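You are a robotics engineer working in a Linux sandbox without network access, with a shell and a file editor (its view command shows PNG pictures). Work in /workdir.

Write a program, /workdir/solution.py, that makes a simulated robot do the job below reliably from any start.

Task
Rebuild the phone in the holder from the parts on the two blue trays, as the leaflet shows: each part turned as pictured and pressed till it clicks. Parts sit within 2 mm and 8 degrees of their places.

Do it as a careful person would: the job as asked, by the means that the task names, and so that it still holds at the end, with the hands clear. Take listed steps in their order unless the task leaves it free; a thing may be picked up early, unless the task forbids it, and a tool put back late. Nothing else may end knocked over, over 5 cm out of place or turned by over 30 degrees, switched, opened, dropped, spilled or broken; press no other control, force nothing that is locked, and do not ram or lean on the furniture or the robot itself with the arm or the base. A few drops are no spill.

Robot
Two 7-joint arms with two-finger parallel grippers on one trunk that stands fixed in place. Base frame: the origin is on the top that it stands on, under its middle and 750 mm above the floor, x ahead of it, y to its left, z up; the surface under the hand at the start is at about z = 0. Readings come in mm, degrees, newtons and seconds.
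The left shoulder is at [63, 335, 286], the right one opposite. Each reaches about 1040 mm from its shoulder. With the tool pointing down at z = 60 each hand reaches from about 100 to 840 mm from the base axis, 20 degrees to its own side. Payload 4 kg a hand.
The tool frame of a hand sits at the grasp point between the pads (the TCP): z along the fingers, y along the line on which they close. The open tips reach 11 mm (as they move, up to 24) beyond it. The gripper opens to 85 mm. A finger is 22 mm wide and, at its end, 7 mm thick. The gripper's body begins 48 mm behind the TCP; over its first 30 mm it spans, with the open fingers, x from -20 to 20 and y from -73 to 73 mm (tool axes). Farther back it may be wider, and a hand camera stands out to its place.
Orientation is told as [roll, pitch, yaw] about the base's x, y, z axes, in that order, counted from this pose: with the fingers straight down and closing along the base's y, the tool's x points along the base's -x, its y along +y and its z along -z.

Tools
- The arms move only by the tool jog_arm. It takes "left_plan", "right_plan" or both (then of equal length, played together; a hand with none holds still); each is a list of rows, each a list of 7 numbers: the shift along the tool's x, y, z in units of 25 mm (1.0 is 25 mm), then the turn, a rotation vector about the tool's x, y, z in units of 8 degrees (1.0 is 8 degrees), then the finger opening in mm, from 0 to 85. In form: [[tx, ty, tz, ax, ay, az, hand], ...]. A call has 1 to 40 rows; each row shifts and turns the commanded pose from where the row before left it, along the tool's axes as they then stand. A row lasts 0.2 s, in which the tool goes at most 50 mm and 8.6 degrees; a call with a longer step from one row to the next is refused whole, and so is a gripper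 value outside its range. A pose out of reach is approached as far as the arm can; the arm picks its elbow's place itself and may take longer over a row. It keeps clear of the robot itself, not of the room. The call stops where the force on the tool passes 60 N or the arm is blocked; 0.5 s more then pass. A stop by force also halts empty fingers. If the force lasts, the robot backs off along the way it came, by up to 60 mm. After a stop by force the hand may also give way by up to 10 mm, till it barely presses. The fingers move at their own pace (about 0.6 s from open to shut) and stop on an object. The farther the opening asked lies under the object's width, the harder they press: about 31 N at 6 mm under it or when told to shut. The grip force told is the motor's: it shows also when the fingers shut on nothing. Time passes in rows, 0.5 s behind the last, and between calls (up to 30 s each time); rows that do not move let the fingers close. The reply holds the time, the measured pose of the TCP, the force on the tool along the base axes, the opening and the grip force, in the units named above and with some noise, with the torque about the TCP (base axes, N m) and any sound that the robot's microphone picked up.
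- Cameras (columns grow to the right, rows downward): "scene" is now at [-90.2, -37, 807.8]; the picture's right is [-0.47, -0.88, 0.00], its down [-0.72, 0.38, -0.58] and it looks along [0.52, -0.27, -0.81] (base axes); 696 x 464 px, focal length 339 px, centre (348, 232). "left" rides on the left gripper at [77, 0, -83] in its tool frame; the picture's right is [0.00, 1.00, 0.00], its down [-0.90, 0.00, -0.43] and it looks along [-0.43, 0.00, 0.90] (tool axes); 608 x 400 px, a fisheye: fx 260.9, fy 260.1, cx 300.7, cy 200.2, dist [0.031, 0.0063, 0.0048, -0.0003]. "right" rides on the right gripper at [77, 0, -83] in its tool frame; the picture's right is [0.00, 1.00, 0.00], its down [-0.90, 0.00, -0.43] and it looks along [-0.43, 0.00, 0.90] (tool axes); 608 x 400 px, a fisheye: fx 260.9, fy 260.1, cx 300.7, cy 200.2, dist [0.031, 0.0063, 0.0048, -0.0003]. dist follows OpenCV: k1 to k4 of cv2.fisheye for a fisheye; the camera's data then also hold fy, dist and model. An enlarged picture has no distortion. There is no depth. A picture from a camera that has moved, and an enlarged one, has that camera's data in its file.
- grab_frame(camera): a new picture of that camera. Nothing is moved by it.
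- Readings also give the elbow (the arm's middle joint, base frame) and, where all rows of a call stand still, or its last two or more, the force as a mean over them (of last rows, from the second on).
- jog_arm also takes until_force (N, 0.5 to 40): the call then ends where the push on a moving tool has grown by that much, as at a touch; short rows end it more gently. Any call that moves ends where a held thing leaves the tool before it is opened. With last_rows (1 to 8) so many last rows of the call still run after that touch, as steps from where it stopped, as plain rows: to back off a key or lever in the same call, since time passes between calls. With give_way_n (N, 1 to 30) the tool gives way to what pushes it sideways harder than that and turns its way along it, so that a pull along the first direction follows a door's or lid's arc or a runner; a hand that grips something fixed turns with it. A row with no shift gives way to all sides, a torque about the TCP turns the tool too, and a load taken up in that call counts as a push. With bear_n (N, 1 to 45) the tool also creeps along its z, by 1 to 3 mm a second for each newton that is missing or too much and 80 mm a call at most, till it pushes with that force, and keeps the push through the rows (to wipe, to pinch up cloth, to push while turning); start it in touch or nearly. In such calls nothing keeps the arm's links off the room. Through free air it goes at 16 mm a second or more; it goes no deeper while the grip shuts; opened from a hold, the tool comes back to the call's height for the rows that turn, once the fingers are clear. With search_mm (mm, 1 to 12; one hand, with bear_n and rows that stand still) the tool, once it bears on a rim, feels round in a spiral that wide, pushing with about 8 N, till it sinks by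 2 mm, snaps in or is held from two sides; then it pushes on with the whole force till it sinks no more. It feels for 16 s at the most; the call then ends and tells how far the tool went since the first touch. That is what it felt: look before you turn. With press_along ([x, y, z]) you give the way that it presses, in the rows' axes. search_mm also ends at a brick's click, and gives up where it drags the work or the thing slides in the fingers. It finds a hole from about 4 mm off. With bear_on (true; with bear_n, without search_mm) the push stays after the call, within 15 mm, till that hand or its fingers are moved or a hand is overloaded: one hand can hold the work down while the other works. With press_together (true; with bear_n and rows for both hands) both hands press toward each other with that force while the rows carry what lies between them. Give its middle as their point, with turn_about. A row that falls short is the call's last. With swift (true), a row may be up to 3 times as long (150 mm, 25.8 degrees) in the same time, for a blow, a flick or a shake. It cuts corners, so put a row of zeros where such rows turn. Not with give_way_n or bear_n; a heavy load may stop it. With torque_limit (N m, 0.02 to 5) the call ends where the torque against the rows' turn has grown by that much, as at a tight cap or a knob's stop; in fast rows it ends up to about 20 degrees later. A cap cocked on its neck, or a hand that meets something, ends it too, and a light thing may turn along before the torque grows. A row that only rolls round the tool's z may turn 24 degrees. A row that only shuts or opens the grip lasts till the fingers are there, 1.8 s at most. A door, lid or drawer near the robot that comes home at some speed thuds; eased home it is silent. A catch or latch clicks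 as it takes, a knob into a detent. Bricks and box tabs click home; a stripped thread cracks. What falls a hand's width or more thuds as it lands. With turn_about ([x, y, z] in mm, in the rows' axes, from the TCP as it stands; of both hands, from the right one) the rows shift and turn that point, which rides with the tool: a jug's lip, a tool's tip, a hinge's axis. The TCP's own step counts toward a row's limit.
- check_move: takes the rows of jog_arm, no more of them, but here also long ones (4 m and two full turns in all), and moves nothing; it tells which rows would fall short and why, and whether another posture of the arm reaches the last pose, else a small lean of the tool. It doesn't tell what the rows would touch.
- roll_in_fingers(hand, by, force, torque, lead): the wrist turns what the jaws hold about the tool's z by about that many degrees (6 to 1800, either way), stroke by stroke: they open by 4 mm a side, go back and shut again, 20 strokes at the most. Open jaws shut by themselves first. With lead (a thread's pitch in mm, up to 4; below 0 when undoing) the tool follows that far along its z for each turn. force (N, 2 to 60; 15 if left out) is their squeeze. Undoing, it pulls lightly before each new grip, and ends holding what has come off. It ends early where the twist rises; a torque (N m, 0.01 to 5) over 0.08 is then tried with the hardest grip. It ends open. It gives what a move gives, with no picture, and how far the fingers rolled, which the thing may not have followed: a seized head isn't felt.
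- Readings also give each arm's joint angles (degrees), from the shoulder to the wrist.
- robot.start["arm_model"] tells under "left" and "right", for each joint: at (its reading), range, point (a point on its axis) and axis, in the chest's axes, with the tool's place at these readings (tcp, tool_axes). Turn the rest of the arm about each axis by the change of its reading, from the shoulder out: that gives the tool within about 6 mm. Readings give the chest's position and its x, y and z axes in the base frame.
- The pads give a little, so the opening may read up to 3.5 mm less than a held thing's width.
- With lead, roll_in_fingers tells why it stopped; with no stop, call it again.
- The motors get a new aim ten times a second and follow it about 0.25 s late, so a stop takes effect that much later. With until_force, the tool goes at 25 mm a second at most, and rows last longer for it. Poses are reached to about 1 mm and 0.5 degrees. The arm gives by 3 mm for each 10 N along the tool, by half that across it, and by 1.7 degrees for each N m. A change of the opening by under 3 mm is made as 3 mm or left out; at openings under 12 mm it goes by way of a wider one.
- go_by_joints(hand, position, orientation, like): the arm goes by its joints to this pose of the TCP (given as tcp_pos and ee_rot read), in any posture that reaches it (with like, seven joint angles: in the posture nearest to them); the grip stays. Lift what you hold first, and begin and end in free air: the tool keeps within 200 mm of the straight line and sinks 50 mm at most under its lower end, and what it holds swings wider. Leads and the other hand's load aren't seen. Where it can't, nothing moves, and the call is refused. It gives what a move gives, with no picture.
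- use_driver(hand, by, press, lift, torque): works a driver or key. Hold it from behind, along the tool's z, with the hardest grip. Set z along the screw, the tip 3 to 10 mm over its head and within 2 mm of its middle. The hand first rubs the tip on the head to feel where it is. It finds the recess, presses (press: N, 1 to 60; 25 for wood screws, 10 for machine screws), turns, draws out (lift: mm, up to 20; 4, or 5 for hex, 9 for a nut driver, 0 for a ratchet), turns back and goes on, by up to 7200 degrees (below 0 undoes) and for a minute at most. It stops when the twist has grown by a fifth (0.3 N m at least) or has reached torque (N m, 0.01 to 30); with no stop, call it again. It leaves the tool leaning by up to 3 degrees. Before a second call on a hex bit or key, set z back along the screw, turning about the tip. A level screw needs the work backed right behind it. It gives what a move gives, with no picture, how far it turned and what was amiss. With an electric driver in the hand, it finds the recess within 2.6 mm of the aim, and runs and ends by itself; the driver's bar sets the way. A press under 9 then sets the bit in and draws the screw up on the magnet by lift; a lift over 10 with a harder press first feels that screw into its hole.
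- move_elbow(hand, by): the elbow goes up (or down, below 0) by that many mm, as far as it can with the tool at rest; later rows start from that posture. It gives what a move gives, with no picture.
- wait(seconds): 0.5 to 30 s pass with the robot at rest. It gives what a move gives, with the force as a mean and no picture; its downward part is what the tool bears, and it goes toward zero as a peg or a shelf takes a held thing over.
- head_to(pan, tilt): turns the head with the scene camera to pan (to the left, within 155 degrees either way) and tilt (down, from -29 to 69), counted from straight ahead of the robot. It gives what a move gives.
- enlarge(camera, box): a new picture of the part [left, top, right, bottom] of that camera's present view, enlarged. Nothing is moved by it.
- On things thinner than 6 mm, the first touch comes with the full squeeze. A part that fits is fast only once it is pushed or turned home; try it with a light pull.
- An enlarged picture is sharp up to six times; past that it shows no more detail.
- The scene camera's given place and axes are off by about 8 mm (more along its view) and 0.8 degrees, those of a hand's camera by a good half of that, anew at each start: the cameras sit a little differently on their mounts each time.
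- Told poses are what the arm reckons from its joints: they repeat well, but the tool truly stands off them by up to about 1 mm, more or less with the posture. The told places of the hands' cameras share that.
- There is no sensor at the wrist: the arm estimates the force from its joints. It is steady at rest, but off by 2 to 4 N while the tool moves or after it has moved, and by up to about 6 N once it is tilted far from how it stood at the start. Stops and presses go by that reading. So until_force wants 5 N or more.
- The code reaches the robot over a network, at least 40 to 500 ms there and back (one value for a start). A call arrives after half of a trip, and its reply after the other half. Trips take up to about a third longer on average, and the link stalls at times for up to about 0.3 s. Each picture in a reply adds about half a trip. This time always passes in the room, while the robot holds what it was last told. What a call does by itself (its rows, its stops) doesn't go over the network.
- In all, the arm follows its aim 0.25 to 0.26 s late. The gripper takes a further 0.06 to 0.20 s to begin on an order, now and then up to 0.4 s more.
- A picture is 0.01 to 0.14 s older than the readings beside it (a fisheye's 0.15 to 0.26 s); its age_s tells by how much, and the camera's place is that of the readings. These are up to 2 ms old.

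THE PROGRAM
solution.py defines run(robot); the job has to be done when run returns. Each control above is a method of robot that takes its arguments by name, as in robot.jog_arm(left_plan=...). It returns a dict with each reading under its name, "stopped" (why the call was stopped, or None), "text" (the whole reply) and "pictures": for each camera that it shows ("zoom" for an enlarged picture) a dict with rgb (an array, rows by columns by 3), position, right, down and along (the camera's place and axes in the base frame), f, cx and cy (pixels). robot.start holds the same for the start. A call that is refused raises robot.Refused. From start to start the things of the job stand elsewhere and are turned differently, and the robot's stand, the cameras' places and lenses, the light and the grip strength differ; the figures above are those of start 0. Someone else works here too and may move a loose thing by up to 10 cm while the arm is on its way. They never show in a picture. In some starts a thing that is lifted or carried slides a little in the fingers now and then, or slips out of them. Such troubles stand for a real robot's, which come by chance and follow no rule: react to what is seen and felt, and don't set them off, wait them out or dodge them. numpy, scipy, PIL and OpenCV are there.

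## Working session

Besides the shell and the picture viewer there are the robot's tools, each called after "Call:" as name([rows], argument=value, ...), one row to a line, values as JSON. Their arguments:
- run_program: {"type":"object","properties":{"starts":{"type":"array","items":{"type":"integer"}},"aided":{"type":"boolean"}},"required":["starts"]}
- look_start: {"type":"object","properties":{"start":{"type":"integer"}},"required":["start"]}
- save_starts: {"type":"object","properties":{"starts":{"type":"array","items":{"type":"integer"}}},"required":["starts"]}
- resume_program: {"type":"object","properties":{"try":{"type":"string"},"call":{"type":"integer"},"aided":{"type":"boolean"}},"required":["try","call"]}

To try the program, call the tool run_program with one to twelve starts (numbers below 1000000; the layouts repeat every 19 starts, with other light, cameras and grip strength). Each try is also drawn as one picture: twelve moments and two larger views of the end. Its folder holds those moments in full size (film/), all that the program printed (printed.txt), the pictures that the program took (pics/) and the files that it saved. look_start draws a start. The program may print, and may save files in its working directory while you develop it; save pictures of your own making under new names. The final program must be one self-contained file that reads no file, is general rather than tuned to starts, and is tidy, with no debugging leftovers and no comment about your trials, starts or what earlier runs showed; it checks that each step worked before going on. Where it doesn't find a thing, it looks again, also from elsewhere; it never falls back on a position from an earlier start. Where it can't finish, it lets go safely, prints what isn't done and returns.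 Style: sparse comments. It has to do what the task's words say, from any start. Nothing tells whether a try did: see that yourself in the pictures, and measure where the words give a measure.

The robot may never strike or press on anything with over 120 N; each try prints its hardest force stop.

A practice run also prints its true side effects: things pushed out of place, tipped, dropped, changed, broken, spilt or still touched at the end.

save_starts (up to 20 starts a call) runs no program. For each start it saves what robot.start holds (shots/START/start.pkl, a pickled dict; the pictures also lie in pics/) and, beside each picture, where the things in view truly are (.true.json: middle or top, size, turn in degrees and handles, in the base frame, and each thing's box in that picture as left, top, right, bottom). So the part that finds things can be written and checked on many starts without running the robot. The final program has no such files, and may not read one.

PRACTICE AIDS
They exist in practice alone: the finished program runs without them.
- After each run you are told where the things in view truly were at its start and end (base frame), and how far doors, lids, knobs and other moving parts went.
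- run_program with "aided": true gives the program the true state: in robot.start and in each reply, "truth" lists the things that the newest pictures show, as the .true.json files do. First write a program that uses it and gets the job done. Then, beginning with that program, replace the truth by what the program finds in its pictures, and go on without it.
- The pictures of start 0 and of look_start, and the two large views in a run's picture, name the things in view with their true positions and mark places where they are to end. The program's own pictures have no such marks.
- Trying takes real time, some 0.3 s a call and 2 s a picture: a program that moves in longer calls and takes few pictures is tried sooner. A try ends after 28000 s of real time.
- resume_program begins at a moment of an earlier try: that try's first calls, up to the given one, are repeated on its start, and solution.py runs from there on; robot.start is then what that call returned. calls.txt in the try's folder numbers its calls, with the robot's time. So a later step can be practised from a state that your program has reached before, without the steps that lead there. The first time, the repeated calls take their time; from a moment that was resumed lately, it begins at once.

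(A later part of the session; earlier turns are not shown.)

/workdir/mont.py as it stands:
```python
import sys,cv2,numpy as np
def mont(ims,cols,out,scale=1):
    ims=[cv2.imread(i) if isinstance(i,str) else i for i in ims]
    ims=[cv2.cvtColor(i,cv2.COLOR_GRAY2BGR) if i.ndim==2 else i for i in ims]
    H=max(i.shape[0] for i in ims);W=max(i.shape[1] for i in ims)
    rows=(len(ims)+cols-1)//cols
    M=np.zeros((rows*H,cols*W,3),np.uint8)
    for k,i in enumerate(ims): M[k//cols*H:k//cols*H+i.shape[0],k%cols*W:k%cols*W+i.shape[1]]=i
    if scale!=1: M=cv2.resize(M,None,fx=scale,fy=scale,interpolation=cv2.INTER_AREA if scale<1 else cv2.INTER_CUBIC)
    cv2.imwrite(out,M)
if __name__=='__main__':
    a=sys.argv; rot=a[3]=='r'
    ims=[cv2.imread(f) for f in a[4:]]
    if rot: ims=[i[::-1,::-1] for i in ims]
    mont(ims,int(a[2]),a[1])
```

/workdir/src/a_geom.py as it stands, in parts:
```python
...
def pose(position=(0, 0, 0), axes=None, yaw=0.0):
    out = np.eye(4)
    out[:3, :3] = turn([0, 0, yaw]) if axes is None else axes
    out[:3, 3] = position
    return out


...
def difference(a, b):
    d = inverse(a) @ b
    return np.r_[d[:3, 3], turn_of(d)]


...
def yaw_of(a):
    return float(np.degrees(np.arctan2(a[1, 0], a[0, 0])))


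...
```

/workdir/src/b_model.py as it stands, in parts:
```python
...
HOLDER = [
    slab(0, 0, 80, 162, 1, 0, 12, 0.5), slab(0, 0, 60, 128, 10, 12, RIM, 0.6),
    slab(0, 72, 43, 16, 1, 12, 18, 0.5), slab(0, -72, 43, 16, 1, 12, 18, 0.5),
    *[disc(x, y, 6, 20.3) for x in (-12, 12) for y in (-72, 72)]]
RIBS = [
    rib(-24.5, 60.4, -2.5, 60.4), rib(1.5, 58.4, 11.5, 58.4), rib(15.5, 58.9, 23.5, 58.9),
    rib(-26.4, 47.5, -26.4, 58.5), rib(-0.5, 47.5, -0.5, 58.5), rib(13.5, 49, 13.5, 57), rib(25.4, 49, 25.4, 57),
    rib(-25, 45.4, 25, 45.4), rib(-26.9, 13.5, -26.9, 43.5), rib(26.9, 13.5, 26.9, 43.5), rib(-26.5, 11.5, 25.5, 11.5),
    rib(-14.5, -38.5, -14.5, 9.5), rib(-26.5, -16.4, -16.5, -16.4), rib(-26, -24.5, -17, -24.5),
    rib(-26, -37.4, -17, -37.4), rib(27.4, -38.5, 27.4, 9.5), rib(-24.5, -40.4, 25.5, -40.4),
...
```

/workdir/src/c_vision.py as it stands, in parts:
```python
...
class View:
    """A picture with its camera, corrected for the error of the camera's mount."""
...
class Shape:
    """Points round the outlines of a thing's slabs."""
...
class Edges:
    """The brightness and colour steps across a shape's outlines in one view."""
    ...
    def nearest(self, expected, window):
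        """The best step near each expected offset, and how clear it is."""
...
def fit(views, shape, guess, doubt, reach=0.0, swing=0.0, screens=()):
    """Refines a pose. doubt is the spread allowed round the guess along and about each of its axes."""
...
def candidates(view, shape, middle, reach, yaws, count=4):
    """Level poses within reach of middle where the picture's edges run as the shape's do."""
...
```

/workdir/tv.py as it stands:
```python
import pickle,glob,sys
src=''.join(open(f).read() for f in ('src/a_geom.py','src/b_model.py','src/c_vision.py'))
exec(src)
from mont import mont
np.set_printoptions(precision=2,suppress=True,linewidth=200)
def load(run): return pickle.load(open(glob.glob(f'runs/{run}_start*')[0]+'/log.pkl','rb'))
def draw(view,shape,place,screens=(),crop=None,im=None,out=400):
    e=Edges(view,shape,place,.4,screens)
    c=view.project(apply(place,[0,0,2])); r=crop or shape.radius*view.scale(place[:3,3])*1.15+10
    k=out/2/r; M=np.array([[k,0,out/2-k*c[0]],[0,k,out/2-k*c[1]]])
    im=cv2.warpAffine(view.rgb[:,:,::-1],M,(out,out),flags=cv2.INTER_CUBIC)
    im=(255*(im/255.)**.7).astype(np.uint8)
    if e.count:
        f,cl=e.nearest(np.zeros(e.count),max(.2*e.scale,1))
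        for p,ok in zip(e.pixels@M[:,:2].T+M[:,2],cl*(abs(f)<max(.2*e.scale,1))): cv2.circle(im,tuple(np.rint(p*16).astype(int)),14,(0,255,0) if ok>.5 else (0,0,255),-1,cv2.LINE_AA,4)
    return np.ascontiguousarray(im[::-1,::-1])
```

```bash
cd /workdir && ls shots/11 shots/11/pics && python -c "
import json
d=json.load(open('shots/11/pics/000_scene.true.json')) if __import__('os').path.exists('shots/11/pics/000_scene.true.json') else None
print(d if d is None else json.dumps(d)[:3500])
"; cat exp.py; cat ba.py; cat runs/009_start11/printed.txt | tail -30 | cut -c1-400
```

```text
shots/11:
pics
start.pkl

shots/11/pics:
000_left.json
000_left.png
000_left.true.json
000_right.json
000_right.png
000_right.true.json
000_scene.json
000_scene.png
000_scene.true.json
{"time_s": 0.0, "things": [{"name": "rear camera", "centre": [345.0, 220.0, 16.0], "size": [24.0, 13.0, 6.0], "yaw": -84.0, "tilt": 0, "foot_top_z": [13.0, 19.0], "box": [200, 212, 211, 220]}, {"name": "earpiece", "centre": [352.0, 158.0, 15.0], "size": [12.0, 9.0, 5.0], "yaw": -84.0, "tilt": 0, "foot_top_z": [13.0, 18.0]}, {"name": "front camera", "centre": [358.0, 98.0, 16.0], "size": [10.0, 10.0, 5.0], "yaw": -84.0, "tilt": 0, "foot_top_z": [13.0, 18.0]}, {"name": "main board", "centre": [287.0, -196.0, 15.0], "size": [52.0, 32.0, 4.0], "yaw": -93.0, "tilt": 0, "foot_top_z": [13.0, 17.0], "box": [352, 180, 373, 195]}, {"name": "shield can", "centre": [289.0, 214.0, 14.0], "size": [24.0, 15.0, 2.0], "yaw": -84.0, "tilt": 0, "foot_top_z": [13.0, 15.0], "box": [207, 230, 217, 238]}, {"name": "charging board", "centre": [294.0, 152.0, 16.0], "size": [30.0, 20.0, 5.0], "yaw": -84.0, "tilt": 0, "foot_top_z": [13.0, 18.0], "box": [229, 219, 242, 229]}, {"name": "loudspeaker", "centre": [302.0, 92.0, 16.0], "size":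 [18.0, 17.0, 5.0], "yaw": -84.0, "tilt": 0, "foot_top_z": [13.0, 18.0], "box": [253, 211, 261, 219]}, {"name": "sim reader", "centre": [234.0, 208.0, 15.0], "size": [12.0, 26.0, 3.0], "yaw": -84.0, "tilt": 0, "foot_top_z": [13.0, 16.0], "box": [215, 248, 222, 258]}, {"name": "vibration motor", "centre": [240.0, 146.0, 15.0], "size": [11.0, 11.0, 4.0], "yaw": -84.0, "tilt": 0, "foot_top_z": [13.0, 17.0]}, {"name": "slim battery", "centre": [289.0, -273.0, 16.0], "size": [40.0, 50.0, 5.0], "yaw": -93.0, "tilt": 0, "foot_top_z": [13.0, 18.0], "box": [379, 169, 398, 188]}, {"name": "flex strip", "centre": [199.0, -268.0, 15.0], "size": [12.0, 67.0, 4.0], "yaw": -93.0, "tilt": 0, "foot_top_z": [13.0, 17.0], "box": [393, 196, 406, 219]}, {"name": "board cover", "centre": [203.0, -191.0, 15.0], "size": [51.0, 31.0, 5.0], "yaw": -93.0, "tilt": 0, "foot_top_z": [13.0, 18.0], "box": [361, 207, 383, 223]}, {"name": "port bracket", "centre": [247.0, 86.0, 15.0], "size": [30.0, 11.0, 5.0], "yaw": -84.0, "tilt": 0, "foot_top_z": [13.0, 18.0], "box": [258, 229, 271, 237]}, {"name": "teal back cover", "centre": [241.0, -352.0, 16.0], "size": [60.0, 128.0, 6.0], "yaw": -93.0, "tilt": 0, "foot_top_z": [13.0, 19.0], "box": [405, 163, 440, 208]}, {"name": "phone leaflet", "centre": [548.0, -155.0, 133.0], "size": [420.0, 193.0, 265.0], "yaw": -85.0, "tilt": 0, "foot_top_z": [0.0, 265.0], "box": [212, 1, 397, 171]}, {"name": "thumb nut", "centre": [386.0, 296.0, 14.0], "size": [28.0, 28.0, 15.0], "yaw": -90.0, "tilt": 0, "foot_top_z": [6.0, 21.0], "box": [167, 205, 180, 217]}]}
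PARTS={'rear camera':[345,220,16],'earpiece':[352,158,15],'front camera':[358,98,16],'shield can':[289,214,14],'charging board':[294,152,16],'loudspeaker':[302,92,16],'sim reader':[234,208,15],'vibration motor':[240,146,15],'port bracket':[247,86,15],'main board':[287,-196,15],'slim battery':[289,-273,16],'flex strip':[199,-268,15],'board cover':[203,-191,15],'teal back cover':[241,-352,16]}
def view(b,h,X,rpy,dist,z,tag):
    R=rot_of(rpy); X=np.array(X,float)
    d=R@np.array([-.43,0,.9])
    P=X-d*dist-R@np.array([77,0,-83])
    b.move(h,P,rpy,still=1)
    H,W=400,608; w=W/z/2
    r=b.robot.enlarge(camera=h,box=[int(300-w),int(200-w),int(300+w),int(200+w)])
    b.log.append((tag,h,r['pictures']['zoom'],{k:v for k,v in b.r.items() if k!='pictures'}))
def run(robot):
    b=B(robot)
    b.move('left',[400,480,283],[0,0,0])
    b.move('right',[330,-150,252],[0,0,0])
    b.move('right',[330,-37,152],[0,0,0])
    C=np.array([286,-48,15.])
    for yaw in (0,45,90):
        for dx in (-45,0,45):
            view(b,'right',C+[dx,0,0],[0,0,yaw],150,6,'frame')
        view(b,'right',C,[0,0,yaw],170,2.6,'frame')
    for dx in (-55,0,55):
        view(b,'right',C+[dx,0,0],[0,-42,90],170,6,'frame side')
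    for n,X in list(PARTS.items())[:9]:
        view(b,'right',X,[0,-42,96],170,6,n)
    b.move('right',[330,-37,152],[0,0,0])
    for n,X in list(PARTS.items())[:9]:
        view(b,'right',X,[0,-25,6],170,6,n)
    b.move('right',[330,-37,152],[0,0,0])
    b.move('right',[380,-400,330],[0,0,0])
    b.move('left',[330,100,252],[0,0,0])
    b.move('left',[330,-37,152],[0,0,-90])
    for dx in (-45,0,45):
        view(b,'left',C+[dx,0,0],[0,0,-90],150,6,'frame')
    view(b,'left',C,[0,0,-90],170,2.6,'frame')
    b.move('left',[330,-37,152],[0,-42,-90])
    for n,X in list(PARTS.items())[9:]:
        if n=='teal back cover':
            for dx in (-40,40): view(b,'left',np.array(X)+[dx,20,0],[0,-42,-93],170,6,n)
        else: view(b,'left',X,[0,-42,-93],170,6 if n!='flex strip' else 5,n)
    for n,X in list(PARTS.items())[9:]:
        view(b,'left',X,[0,-15,-93],190,6 if n not in('flex strip','teal back cover') else 3.3,n)
    b.save()
from vis import *
L=load('009'); L6=load('006')
V=[l for l in L[:15]]+L6[1:6]+L6[-3:]+L[33:37]
hand=[0 if l[1]=='right' else 1 for l in V]
P=[l[2] for l in V]
O=np.array([286,-48,0.])
pts=np.array([(-11,68.3,17),(8.5,68.3,17),(21.5,68.3,17),(2.5,44,17),(-18.5,13.3,17),(9,1.5,17),(-18.3,-15,17),(-7.3,-33.5,17),(18.7,-33.3,17),(-9,-56,19),(15,-56,19),(-8.7,85.5,19),(15.3,85.5,19)],float)
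size=[(21,5),(11,5),(9,5),(14,6),(11,6),(23,6),(10,6),(11,6),(11,6),(8,8),(8,8),(8,8),(8,8)]
X=pts@rz(-90).T+O
def g(i): 
    i=cv2.cvtColor(i,cv2.COLOR_BGR2GRAY).astype(np.float32); l=np.log(i+10); return cv2.GaussianBlur(l,(0,0),1)-cv2.GaussianBlur(l,(0,0),12)
def peak(R):
    _,mx,_,(u,v)=cv2.minMaxLoc(R)
    if not(0<u<R.shape[1]-1 and 0<v<R.shape[0]-1): return 0,u,v
    f=lambda a,b,c:(a-c)/(2*(a-2*b+c))
    return mx,u+f(*R[v,u-1:u+2]),v+f(*R[v-1:v+2,u])
def vis(p,x,m):
    uv=project(p,x+np.array([[-m[1],-m[0],0],[m[1],m[0],0],[m[1],-m[0],0],[-m[1],m[0],0]])/2); return (uv>0).all() and (uv<608).all()
m=np.zeros((2,6)); sh=np.zeros((len(P),3)); S=10
for it,sr in enumerate((8,3,1,1)):
    C=[corrected(p,m[h],s) for p,h,s in zip(P,hand,sh)]; obs=[]
    for j,x in enumerate(X):
        cand=[i for i in range(len(C)) if vis(C[i],x,size[j])]
        ref=[i for i in (0,1,2,3) if i in cand][0]
        T=g(rect(C[ref],x*[1,1,0],-90,x[2],size[j][0]+4,size[j][1]+4,S))[20:-20,20:-20]
        for i in cand:
            I=g(rect(C[i],x*[1,1,0],-90,x[2],size[j][0]+2*sr,size[j][1]+2*sr,S))
            sc,u,v=peak(cv2.matchTemplate(I,T,cv2.TM_CCOEFF_NORMED))
            if sc>.7: obs.append((i,j,*project(C[i],x+rz(-90)@[u/S-sr,-(v/S-sr),0])))
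    obs=np.array(obs); I=obs[:,0].astype(int);J=obs[:,1].astype(int)
    def res(z):
        mm=z[:12].reshape(2,6); XX=z[12:12+X.size].reshape(-1,3); ss=z[12+X.size:].reshape(-1,3); r=np.zeros((len(obs),2))
        for i in set(I): r[I==i]=project(corrected(P[i],mm[hand[i]],ss[i]),XX[J[I==i]])-obs[I==i,2:]
        return np.r_[r.ravel()/.3,ss.ravel()/.25,(mm[:,:3]/4).ravel(),(mm[:,3:]/.5).ravel()]
    s=least_squares(res,np.r_[m.ravel(),X.ravel(),sh.ravel()],loss='soft_l1',f_scale=2,max_nfev=40)
    m=s.x[:12].reshape(2,6); X=s.x[12:12+X.size].reshape(-1,3); sh=s.x[12+X.size:].reshape(-1,3)
    print(len(obs),np.median(abs(s.fun[:2*len(obs)]))*.3,m.ravel())
print((X-O)@rz(-90)); print(sh)
pickle.dump((m,sh,V),open('tmp/ba.pkl','wb'))
50.5 right [329.9, -37.5, 152.5] [0.0, 0.1, -0.2] F [-1.4, 0.7, -0.2] w 85.0 0.1 None []
52.9 right [319.7, 217.8, 80.8] [0.1, -25.0, 6.0] F [-0.9, -1.6, -0.1] w 85.0 0.1 None []
54.4 right [326.3, 154.6, 80.0] [0.2, -25.0, 5.9] F [-1.3, 0.2, -1.4] w 85.0 0.0 None []
55.9 right [331.3, 95.4, 81.7] [-0.4, -24.8, 6.1] F [-0.6, 0.1, -1.3] w 85.0 0.0 None []
57.9 right [263.5, 210.7, 78.3] [-0.2, -25.3, 6.0] F [-1.4, -0.2, -0.9] w 85.0 0.0 None []
59.4 right [268.6, 149.7, 81.1] [0.2, -25.0, 5.8] F [-2.0, -0.3, -0.7] w 85.0 0.0 None []
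61.0 right [276.0, 89.3, 81.0] [0.2, -25.0, 5.9] F [-2.8, -1.3, 0.5] w 85.0 0.0 None []
62.9 right [207.7, 205.6, 79.8] [-0.1, -24.8, 6.4] F [-2.1, -1.1, -2.2] w 85.0 0.1 None []
64.5 right [214.5, 143.1, 80.6] [0.1, -25.0, 5.8] F [-1.1, -0.1, -0.8] w 85.0 0.1 None []
66.0 right [221.1, 83.1, 80.4] [0.0, -25.0, 5.8] F [-1.0, 0.3, -1.1] w 85.0 0.0 None []
68.0 right [329.1, -36.6, 152.4] [0.5, -0.1, 0.4] F [-1.5, 1.0, 1.7] w 85.0 0.1 None []
71.0 right [356.4, -240.3, 256.6] [-0.2, -0.5, 0.7] F [0.1, 0.9, -0.2] w 85.0 0.0 stopped in row 8 (right hand): the arm was blocked (upper arm on something outside); the commanded pose is now the measured one ['the right upper arm leant on something, up to 60 N', 'hardest press of base, trunk or arm so far: 39 N', 'stops so far: 1', 'stopped in row 8 (right hand): the arm was blocked (upper arm o
73.8 left [329.6, 99.6, 252.0] [0.1, -0.1, 0.1] F [-0.8, 0.3, -0.5] w 85.0 0.0 None ['hardest press of base, trunk or arm so far: 39 N', 'stops so far: 1']
76.9 left [330.2, -37.5, 153.4] [-0.2, 0.1, -90.3] F [1.7, 1.1, -1.5] w 85.0 0.0 None ['hardest press of base, trunk or arm so far: 39 N', 'stops so far: 1']
78.6 left [240.4, -60.7, 66.8] [0.2, -0.4, -90.1] F [0.5, 1.4, 1.9] w 85.0 0.0 None ['hardest press of base, trunk or arm so far: 39 N', 'stops so far: 1']
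80.1 left [286.7, -60.3, 67.2] [-0.1, 0.2, -89.6] F [-2.3, -0.1, -0.4] w 85.0 0.1 None ['hardest press of base, trunk or arm so far: 39 N', 'stops so far: 1']
81.7 left [330.7, -60.7, 66.9] [-0.1, 0.1, -90.2] F [-1.0, -0.9, 0.7] w 85.0 0.1 None ['hardest press of base, trunk or arm so far: 39 N', 'stops so far: 1']
83.2 left [285.9, -51.9, 84.8] [0.1, 0.1, -90.2] F [1.9, 0.8, -1.9] w 85.0 0.1 None ['hardest press of base, trunk or arm so far: 39 N', 'stops so far: 1']
85.3 left [329.6, -36.3, 151.9] [-0.3, -42.2, -89.7] F [-1.2, 1.9, -0.3] w 85.0 0.0 None ['hardest press of base, trunk or arm so far: 39 N', 'stops so far: 1']
87.0 left [290.4, -152.6, 69.5] [0.4, -42.3, -93.1] F [-0.1, 2.7, 0.9] w 85.0 0.1 None ['hardest press of base, trunk or arm so far: 39 N', 'stops so far: 1']
88.6 left [292.0, -229.8, 71.2] [-0.1, -41.7, -92.8] F [0.2, 2.3, 0.9] w 85.0 0.0 None ['hardest press of base, trunk or arm so far: 39 N', 'stops so far: 1']
90.3 left [200.2, -223.5, 69.1] [-0.1, -41.8, -92.9] F [0.0, 1.2, 1.5] w 85.0 0.1 None ['hardest press of base, trunk or arm so far: 39 N', 'stops so far: 1']
91.9 left [206.2, -147.1, 68.9] [0.2, -42.4, -93.0] F [-0.3, 1.2, 0.8] w 85.0 0.0 None ['hardest press of base, trunk or arm so far: 39 N', 'stops so far: 1']
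93.8 left [202.5, -288.7, 70.5] [-0.2, -42.0, -93.2] F [-0.8, 3.8, 0.2] w 85.0 0.1 None ['hardest press of base, trunk or arm so far: 39 N', 'stops so far: 1']
95.5 left [284.0, -287.0, 70.4] [0.0, -42.1, -93.2] F [-1.1, 0.7, 2.3] w 85.0 0.0 None ['hardest press of base, trunk or arm so far: 39 N', 'stops so far: 1']
97.5 left [286.6, -169.3, 100.3] [0.2, -14.9, -92.9] F [-0.3, 1.9, -1.2] w 85.0 0.0 None ['hardest press of base, trunk or arm so far: 39 N', 'stops so far: 1']
99.0 left [290.3, -232.4, 99.1] [0.0, -14.7, -93.0] F [0.1, 0.8, -1.6] w 85.0 0.1 None ['hardest press of base, trunk or arm so far: 39 N', 'stops so far: 1']
100.2 left [290.4, -232.1, 99.4] [0.0, -14.8, -93.0] F [-0.2, 0.8, -1.6] w 85.0 0.0 None ['hardest press of base, trunk or arm so far: 39 N', 'stops so far: 1']
101.9 left [204.8, -163.8, 98.7] [0.1, -14.8, -92.9] F [2.8, 1.1, -0.7] w 85.0 0.1 None ['hardest press of base, trunk or arm so far: 39 N', 'stops so far: 1']
103.6 left [226.7, -259.2, 99.5] [-0.2, -15.2, -92.9] F [-0.9, 0.9, -1.6] w 85.0 0.0 None ['hardest press of base, trunk or arm so far: 39 N', 'stops so far: 1']
```

```bash
cd /workdir && cat > tmp/lay.py <<'E'
exec(open('tv.py').read())
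import json
for k in range(19):
    T={}
    for c in ('scene','left','right'):
        for t in json.load(open(f'shots/{k}/pics/000_{c}.true.json'))['things']: T[t['name']]=t
    st=pickle.load(open(f'shots/{k}/start.pkl','rb'))
    def f(n): return (T[n]['centre'][:2],T[n]['yaw']) if n in T else None
    print(k,'small',f('charging board'),'main',f('main board'),'bcov',f('board cover'),'back',f('teal back cover'),'nut',f('thumb nut'),'leaf',f('phone leaflet'),len(T),st['left_tcp_pos'],st['right_tcp_pos'])
E
python tmp/lay.py; python -c "
import pickle
st=pickle.load(open('/workdir/shots/11/start.pkl','rb'))
print(st.keys()); print(st['arm_model'])"
```

```text
0 small ([312.0, -189.0], -87.0) main ([246.0, -455.0], -70.0) bcov ([167.0, -484.0], -70.0) back ([264.0, -617.0], -70.0) nut ([387.0, -4.0], -90.0) leaf None 16 [542.9, -10.8, 324.7] [456.5, -530.3, 330.5]
1 small ([300.0, 287.0], -96.0) main ([235.0, -56.0], -102.0) bcov ([153.0, -38.0], -102.0) back ([165.0, -202.0], -102.0) nut ([386.0, 446.0], -90.0) leaf None 16 [428.8, 532.8, 250.8] [374.9, -30.1, 306.8]
2 small ([240.0, 241.0], -89.0) main ([327.0, -116.0], -96.0) bcov ([243.0, -108.0], -96.0) back ([274.0, -269.0], -96.0) nut ([386.0, 396.0], -90.0) leaf ([555.0, 113.0], -93.0) 16 [451.0, 303.6, 289.6] [369.8, -70.0, 354.3]
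3 small ([292.0, -155.0], -101.0) main ([246.0, -501.0], -60.0) bcov ([173.0, -543.0], -60.0) back ([292.0, -657.0], -60.0) nut None leaf ([542.0, -397.0], -84.0) 16 [453.3, -76.6, 356.6] [431.2, -601.7, 246.5]
4 small ([235.0, -169.0], -92.0) main ([246.0, -467.0], -67.0) bcov ([169.0, -500.0], -67.0) back ([274.0, -627.0], -67.0) nut ([329.0, -4.0], -90.0) leaf None 15 [374.1, -40.9, 346.9] [443.1, -604.4, 282.7]
5 small ([261.0, 237.0], -109.0) main ([328.0, -80.0], -89.0) bcov ([244.0, -81.0], -89.0) back ([291.0, -239.0], -89.0) nut ([386.0, 396.0], -90.0) leaf ([561.0, 50.0], -94.0) 16 [516.3, 355.9, 261.1] [458.4, -30.4, 249.6]
6 small ([218.0, 132.0], -65.0) main ([341.0, -180.0], -95.0) bcov ([257.0, -173.0], -95.0) back ([290.0, -334.0], -95.0) nut ([386.0, 296.0], -90.0) leaf ([551.0, -1.0], -91.0) 16 [445.9, 109.5, 258.6] [480.0, -255.3, 287.2]
7 small ([218.0, 133.0], -106.0) main ([344.0, -226.0], -106.0) bcov ([264.0, -202.0], -106.0) back ([263.0, -366.0], -106.0) nut ([386.0, 296.0], -90.0) leaf ([573.0, -52.0], -91.0) 16 [445.0, 115.9, 280.4] [528.4, -379.3, 308.5]
8 small ([274.0, 218.0], -97.0) main ([290.0, -107.0], -95.0) bcov ([207.0, -100.0], -95.0) back ([240.0, -261.0], -95.0) nut ([386.0, 396.0], -90.0) leaf ([564.0, 97.0], -94.0) 16 [459.1, 289.9, 278.4] [444.1, -117.5, 310.4]
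9 small ([203.0, 96.0], -75.0) main ([304.0, -229.0], -105.0) bcov ([223.0, -207.0], -105.0) back ([227.0, -372.0], -105.0) nut None leaf ([550.0, 42.0], -98.0) 16 [451.7, 82.9, 301.3] [466.9, -278.5, 282.8]
10 small ([191.0, -169.0], -96.0) main ([239.0, -518.0], -89.0) bcov ([155.0, -520.0], -89.0) back ([204.0, -677.0], -89.0) nut ([386.0, -4.0], -90.0) leaf ([548.0, -417.0], -96.0) 16 [538.7, -68.5, 310.1] [416.1, -630.4, 283.1]
11 small ([294.0, 152.0], -84.0) main ([287.0, -196.0], -93.0) bcov ([203.0, -191.0], -93.0) back ([241.0, -352.0], -93.0) nut ([386.0, 296.0], -90.0) leaf ([548.0, -155.0], -85.0) 16 [496.2, 222.9, 283.0] [496.2, -221.1, 251.6]
12 small ([192.0, 162.0], -91.0) main ([340.0, -140.0], -88.0) bcov ([256.0, -143.0], -88.0) back ([308.0, -300.0], -88.0) nut ([386.0, 346.0], -90.0) leaf ([563.0, -72.0], -83.0) 16 [431.7, 158.3, 305.5] [489.6, -235.7, 318.2]
13 small ([214.0, 99.0], -66.0) main ([286.0, -211.0], -72.0) bcov ([206.0, -237.0], -72.0) back ([299.0, -373.0], -72.0) nut None leaf ([562.0, -73.0], -88.0) 16 [368.4, 77.4, 320.9] [497.3, -375.2, 274.5]
14 small ([307.0, -149.0], -92.0) main ([237.0, -498.0], -76.0) bcov ([156.0, -519.0], -76.0) back ([239.0, -660.0], -76.0) nut ([386.0, -4.0], -90.0) leaf None 16 [542.2, -38.1, 281.2] [418.9, -625.2, 279.6]
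15 small ([277.0, -179.0], -79.0) main ([248.0, -455.0], -65.0) bcov ([172.0, -491.0], -65.0) back ([281.0, -615.0], -65.0) nut ([330.0, -4.0], -90.0) leaf None 15 [372.4, -55.8, 339.7] [408.0, -567.4, 307.4]
16 small ([220.0, -124.0], -88.0) main ([235.0, -490.0], -104.0) bcov ([154.0, -470.0], -104.0) back ([161.0, -634.0], -104.0) nut ([279.0, 46.0], -90.0) leaf None 15 [373.2, -44.6, 259.0] [417.5, -625.6, 265.8]
17 small ([299.0, 137.0], -84.0) main ([288.0, -169.0], -81.0) bcov ([205.0, -182.0], -81.0) back ([274.0, -331.0], -81.0) nut ([386.0, 296.0], -90.0) leaf ([560.0, -121.0], -79.0) 16 [507.7, 193.0, 287.0] [487.1, -241.9, 309.7]
18 small ([211.0, 52.0], -82.0) main ([357.0, -239.0], -86.0) bcov ([273.0, -245.0], -86.0) back ([329.0, -399.0], -86.0) nut None leaf ([576.0, -142.0], -97.0) 16 [542.1, 37.9, 308.3] [411.9, -354.8, 338.7]
dict_keys(['stopped', 'text', 'time', 'left_tcp_pos', 'left_ee_rot', 'left_wrist_force', 'left_ft_torque', 'left_gripper_width', 'left_gripper_force', 'left_joint angles', 'left_elbow', 'right_tcp_pos', 'right_ee_rot', 'right_wrist_force', 'right_ft_torque', 'right_gripper_width', 'right_gripper_force', 'right_joint angles', 'right_elbow', 'chest position', 'chest axes', 'head pan, tilt', 'pictures', 'arm_model'])
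{'left': {'at': [-19.94, 29.6, -54.12, 84.48, 24.21, 78.13, 144.38], 'range': [[-175.0, 175.0], [-126.0, 126.0], [-175.0, 175.0], [2.0, 145.0], [-175.0, 175.0], [-117.0, 117.0], [-175.0, 175.0]], 'point': [[60.0, 330.0, -128.3], [58.2, 335.1, 0.0], [153.7, 376.5, 183.0], [248.4, 406.9, 368.4], [411.5, 283.3, 328.4], [495.8, 222.9, 306.7], [496.0, 222.8, 139.3]], 'axis': [[0.0, 0.0, -1.0], [-0.3411, 0.94, 0.0], [0.4643, 0.1685, 0.8695], [0.4624, 0.7912, -0.4002], [0.7966, -0.5689, -0.2045], [0.5814, 0.8136, 0.0013], [0.0018, 0.0004, -1.0]], 'slides': [False, False, False, False, False, False, False], 'tcp': [496.2, 222.8, -2.8], 'tool_axes': [[-1.0, -0.0012, -0.0018], [-0.0012, 1.0, 0.0004], [0.0018, 0.0004, -1.0]]}, 'right': {'at': [-20.76, 32.35, -56.04, 88.28, 27.47, 74.15, 141.27], 'range': [[-175.0, 175.0], [-126.0, 126.0], [-175.0, 175.0], [2.0, 145.0], [-175.0, 175.0], [-117.0, 117.0], [-175.0, 175.0]], 'point': [[60.0, -330.0, -128.3], [58.1, -335.0, 0.0], [161.1, -380.9, 177.8], [263.5, -415.9, 358.3], [416.9, -285.4, 304.2], [496.2, -221.5, 275.2], [496.0, -221.3, 107.7]], 'axis': [[0.0, 0.0, 1.0], [0.3545, 0.9351, 0.0], [-0.5004, 0.1897, -0.8448], [-0.4572, 0.7707, 0.4438], [-0.75, -0.6024, 0.2734], [-0.6262, 0.7797, 0.0002], [0.0003, 0.0, 1.0]], 'slides': [False, False, False, False, False, False, False], 'tcp': [496.0, -221.3, -34.3], 'tool_axes': [[-1.0, -0.0007, 0.0003], [-0.0007, 1.0, 0.0], [-0.0003, 0.0, -1.0]]}}
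```

View /workdir/tmp/m0.png

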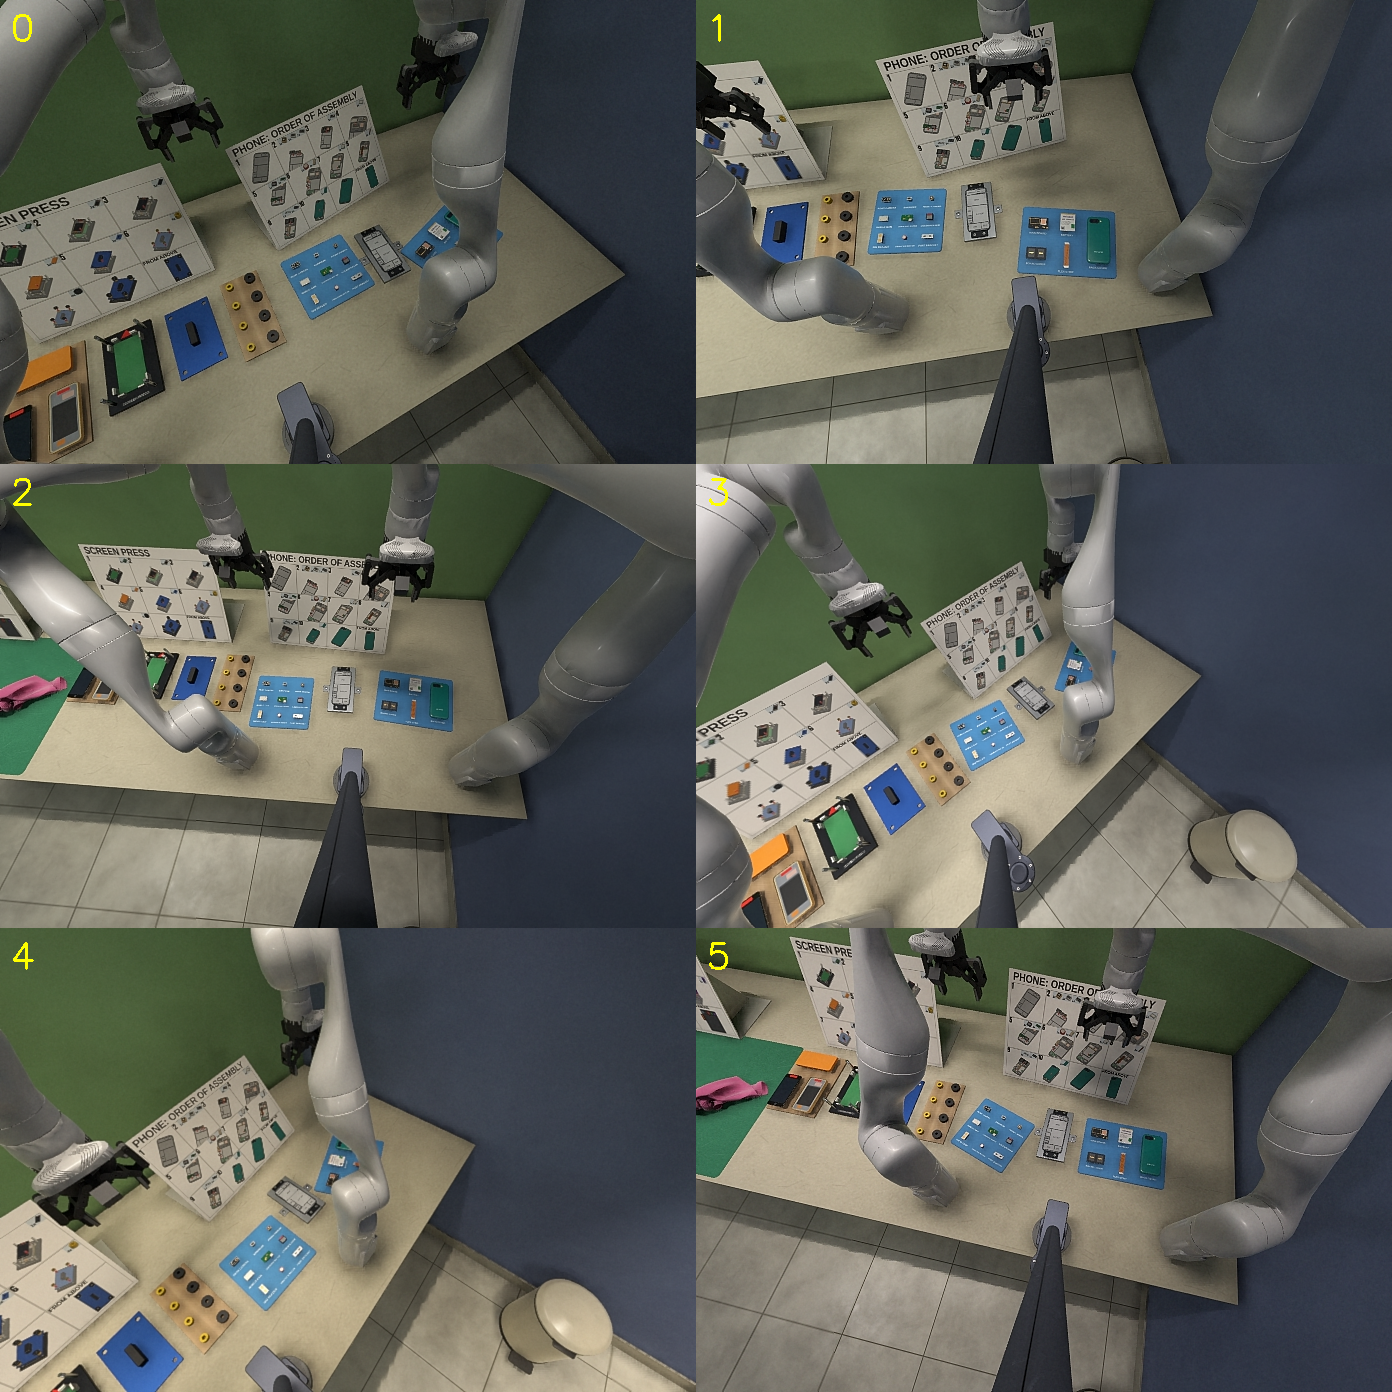

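```bash
cd /workdir && cat > tmp/hold.py <<'E'
exec(open('tv.py').read())
import json,time
H=Shape(HOLDER,1.5); ims=[]; out={}
for k in range(19):
    T={}
    for c in ('scene','left','right'):
        for t in json.load(open(f'shots/{k}/pics/000_{c}.true.json'))['things']: T[t['name']]=t
    st=pickle.load(open(f'shots/{k}/start.pkl','rb'))
    v=View(st['pictures']['scene'])
    mid=(np.array(T['main board']['centre'])+T['charging board']['centre'])/2; mid[2]=0
    t0=time.time()
    c=candidates(v,H,mid,110,np.arange(-130,-49,4))
    s=fit([v],H,c[0][1],[10,10,.01,.01,.01,5])
    out[k]=s.place
    print(k,[(round(a,2),b[:2,3].round(),round(yaw_of(b))) for a,b in c[:2]],s.place[:2,3],round(yaw_of(s.place),1),round(s.share,2),round(time.time()-t0,2))
    ims.append(draw(v,H,s.place,out=280)[::-1,::-1])
mont(ims,5,'tmp/a.png'); pickle.dump(out,open('tmp/holders.pkl','wb'))
E
python tmp/hold.py
```

```text
0 [(0.4, array([ 313., -354.]), -90), (0.21, array([ 335., -248.]), -86)] [ 315.14 -353.6 ] -91.2 0.61 0.22
1 [(0.39, array([288., 114.]), -90), (0.2, array([336., 116.]), -90)] [289.28 114.19] -89.1 0.64 0.2
2 [(0.32, array([298.,  50.]), -90), (0.19, array([296., -22.]), -94)] [294.51  50.68] -89.7 0.68 0.19
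3 [(0.41, array([ 309., -358.]), -90), (0.2, array([ 297., -220.]), -98)] [ 310.76 -357.27] -90.9 0.6 0.18
4 [(0.38, array([ 298., -352.]), -90), (0.21, array([ 238., -228.]), -94)] [ 295.52 -351.3 ] -90.4 0.55 0.18
5 [(0.36, array([284.,  60.]), -90), (0.2, array([232., 178.]), -106)] [286.75  60.53] -89.4 0.63 0.21
6 [(0.35, array([312., -48.]), -90), (0.2, array([260.,  84.]), -66)] [312.51 -45.59] -87.7 0.6 0.23
7 [(0.39, array([293., -46.]), -90), (0.19, array([245., -46.]), -90)] [293.62 -46.26] -90.3 0.67 0.23
8 [(0.4, array([298.,  52.]), -90), (0.2, array([270., 162.]), -98)] [294.99  52.2 ] -88.7 0.64 0.24
9 [(0.37, array([300., -60.]), -90), (0.21, array([222.,  34.]), -74)] [300.1  -59.57] -90.6 0.64 0.21
10 [(0.39, array([ 299., -336.]), -90), (0.17, array([ 253., -334.]), -90)] [ 296.93 -334.68] -89.7 0.58 0.19
11 [(0.38, array([298., -54.]), -90), (0.21, array([306.,  90.]), -86)] [301.25 -53.67] -89.2 0.6 0.2
12 [(0.38, array([296.,  -1.]), -90), (0.19, array([196., 105.]), -90)] [297.48   0.  ] -89.4 0.64 0.21
13 [(0.39, array([310., -52.]), -90), (0.19, array([252.,  46.]), -70)] [309.59 -51.44] -89.8 0.63 0.21
14 [(0.41, array([ 292., -340.]), -90), (0.21, array([ 340., -340.]), -90)] [ 295.18 -339.52] -90.7 0.64 0.21
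15 [(0.38, array([ 292., -343.]), -90), (0.23, array([ 284., -225.]), -78)] [ 293.46 -341.55] -88.8 0.56 0.21
16 [(0.38, array([ 260., -293.]), -90), (0.17, array([ 212., -301.]), -86)] [ 260.55 -292.07] -90.8 0.59 0.16
17 [(0.37, array([286., -54.]), -90), (0.2, array([300.,  74.]), -86)] [288.95 -54.08] -89.3 0.67 0.17
18 [(0.4, array([ 304., -104.]), -90), (0.22, array([226.,  -6.]), -82)] [ 304.24 -101.88] -89.0 0.71 0.18
```

View /workdir/tmp/a.png

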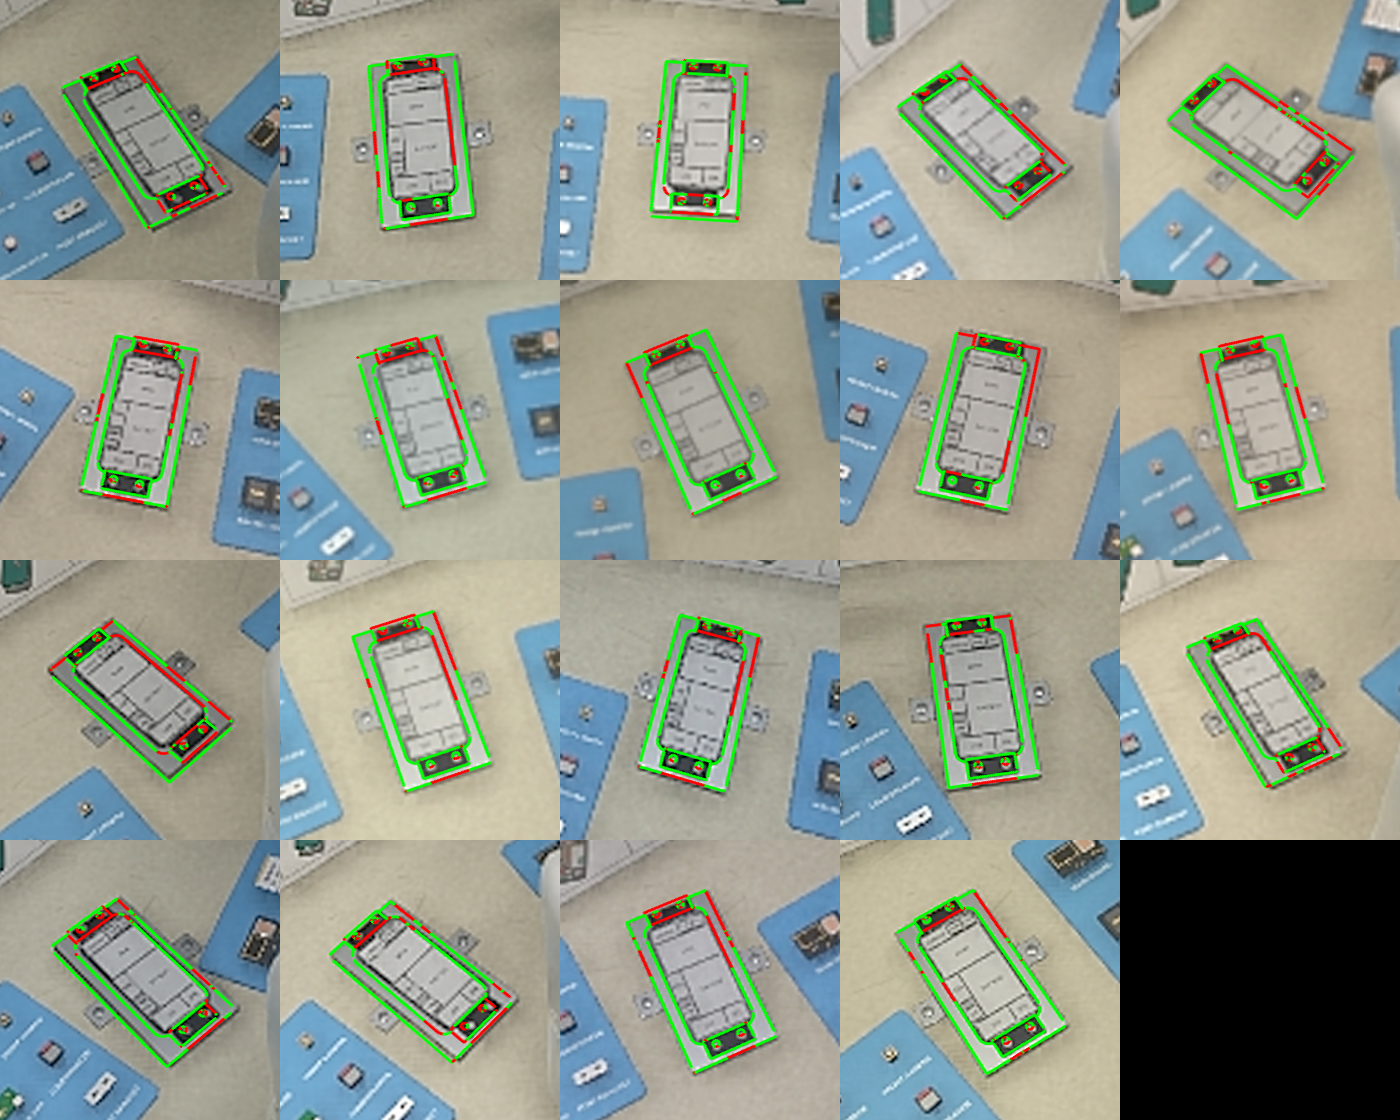

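```bash
cd /workdir
cat > tmp/bundle.py <<'E'
exec(open('tv.py').read())
m,sh,V=pickle.load(open('tmp/ba.pkl','rb'))
S=Shape(HOLDER+RIBS); ims=[]
g=pose((298.4,-49.1,0),yaw=-89.85)
for i,l in enumerate(V):
    v=View(l[2],m[0 if l[1]=='right' else 1]); v.camera[:3,3]+=sh[i]
    s=fit([v],S,g,[3,3,.01,.01,.01,3],reach=1.5,swing=.5)
    print(i,l[0],difference(g,s.place),round(s.share,2),s.count)
    if i in (3,7,11,13):
        e=Edges(v,S,s.place,.4); im=cv2.resize(v.rgb[:,:,::-1],None,fx=1.15,fy=1.15,interpolation=cv2.INTER_CUBIC)
        f,cl=e.nearest(np.zeros(e.count),max(.2*e.scale,1))
        for p,ok in zip((e.pixels+.5)*1.15-.5,cl*(abs(f)<max(.2*e.scale,1))): cv2.circle(im,tuple(np.rint(p*16).astype(int)),14,(0,255,0) if ok>.5 else (0,0,255),-1,cv2.LINE_AA,4)
        ims.append(im[::-1,::-1])
mont(ims,2,'tmp/a.png')
E
python tmp/bundle.py; sed -n 1,25p vis.py
```

```text
0 frame [ 0.83  0.32  0.   -0.   -0.   -0.64] 0.48 329
1 frame [ 0.43 -0.   -0.   -0.    0.   -0.6 ] 0.74 79
2 frame [ 0.03 -0.97 -0.   -0.   -0.   -0.64] 0.74 88
3 frame [-0.63 -0.64  0.    0.    0.    0.12] 0.35 1303
4 frame [-0.67  1.3   0.   -0.    0.   -0.07] 0.49 330
5 frame [-0.81  0.   -0.    0.   -0.   -0.11] 0.61 130
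6 frame [ 0.62 -0.66  0.    0.   -0.    0.09] 0.63 121
7 frame [-0.24  0.93  0.   -0.    0.   -0.05] 0.4 1386
8 frame [ 0.82  0.34 -0.    0.   -0.   -0.54] 0.54 410
9 frame [ 0.51 -0.   -0.    0.   -0.   -0.1 ] 0.67 209
10 frame [ 0.57 -0.71  0.    0.    0.   -0.08] 0.73 163
11 frame [-0.53  0.63 -0.   -0.   -0.   -0.14] 0.48 1156
12 frame side [ 0.36 -0.36 -0.   -0.   -0.   -0.26] 0.48 477
13 frame side [ 0.46 -0.46 -0.   -0.   -0.   -0.44] 0.46 471
14 frame side [ 0.64 -0.4   0.    0.   -0.   -0.01] 0.61 497
15 frame [-0.95  0.32  0.    0.    0.   -0.1 ] 0.68 289
16 frame [-0.92  0.    0.    0.    0.   -0.14] 0.61 166
17 frame [-0.89 -0.29 -0.    0.    0.   -0.14] 0.63 304
18 frame [-0.87  1.    0.   -0.   -0.   -0.13] 0.5 313
19 frame [ 0.21 -0.58  0.   -0.   -0.   -0.19] 0.42 1278
20 frame [ 0.09 -0.55 -0.   -0.    0.   -0.09] 0.55 580
21 frame [-0.9  -0.44  0.    0.    0.   -0.09] 0.65 471
22 frame [-0.98 -0.36 -0.   -0.   -0.   -0.02] 0.47 742
23 frame [ 1.08  0.45  0.   -0.   -0.    0.15] 0.47 377
24 frame [ 1.21  0.    0.    0.    0.   -0.13] 0.99 69
25 frame [ 1.54 -1.1   0.    0.    0.    0.32] 0.85 69
26 frame [ 1.05  0.54 -0.    0.   -0.    0.14] 0.46 1024
import numpy as np,cv2,pickle
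from scipy.spatial.transform import Rotation as Rot
from scipy.optimize import least_squares
from base import project,rot_of,R0
from mont import mont
np.set_printoptions(precision=2,suppress=True,linewidth=200)
def rz(a):
    c,s=np.cos(np.radians(a)),np.sin(np.radians(a)); return np.array([[c,-s,0],[s,c,0],[0,0,1]])
def corrected(p,m,shift=(0,0,0)):
    A=np.array([p['right'],p['down'],p['along']]).T
    U,_,V=np.linalg.svd(A); A=U@V
    B=A@Rot.from_rotvec(np.radians(m[3:6])).as_matrix()
    return dict(p,position=p['position']+A@m[:3]+shift,right=B[:,0],down=B[:,1],along=B[:,2])
def rect(p,o,yaw,z,w,h,s):
    xs=(np.arange(int(w*s))-(int(w*s)-1)/2)/s; ys=-(np.arange(int(h*s))-(int(h*s)-1)/2)/s
    X,Y=np.meshgrid(xs,ys); P=np.stack([X,Y,0*X+z],-1)@rz(yaw).T+o
    uv=project(p,P).astype(np.float32)-0.5
    return cv2.remap(p['rgb'],uv[...,0],uv[...,1],cv2.INTER_LINEAR)[:,:,::-1].copy()
def grid(im,s,step=10):
    H,W=im.shape[:2]
    for k in range(-30,31):
        u=int(round((W-1)/2+k*step*s)); v=int(round((H-1)/2-k*step*s))
        if 0<=u<W: cv2.line(im,(u,0),(u,8),(0,255,255),1); cv2.putText(im,str(k*step),(u-8,20),0,.4,(0,0,255),1)
        if 0<=v<H: cv2.line(im,(0,v),(8,v),(0,255,255),1); cv2.putText(im,str(k*step),(10,v+4),0,.4,(0,0,255),1)
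    return im
```

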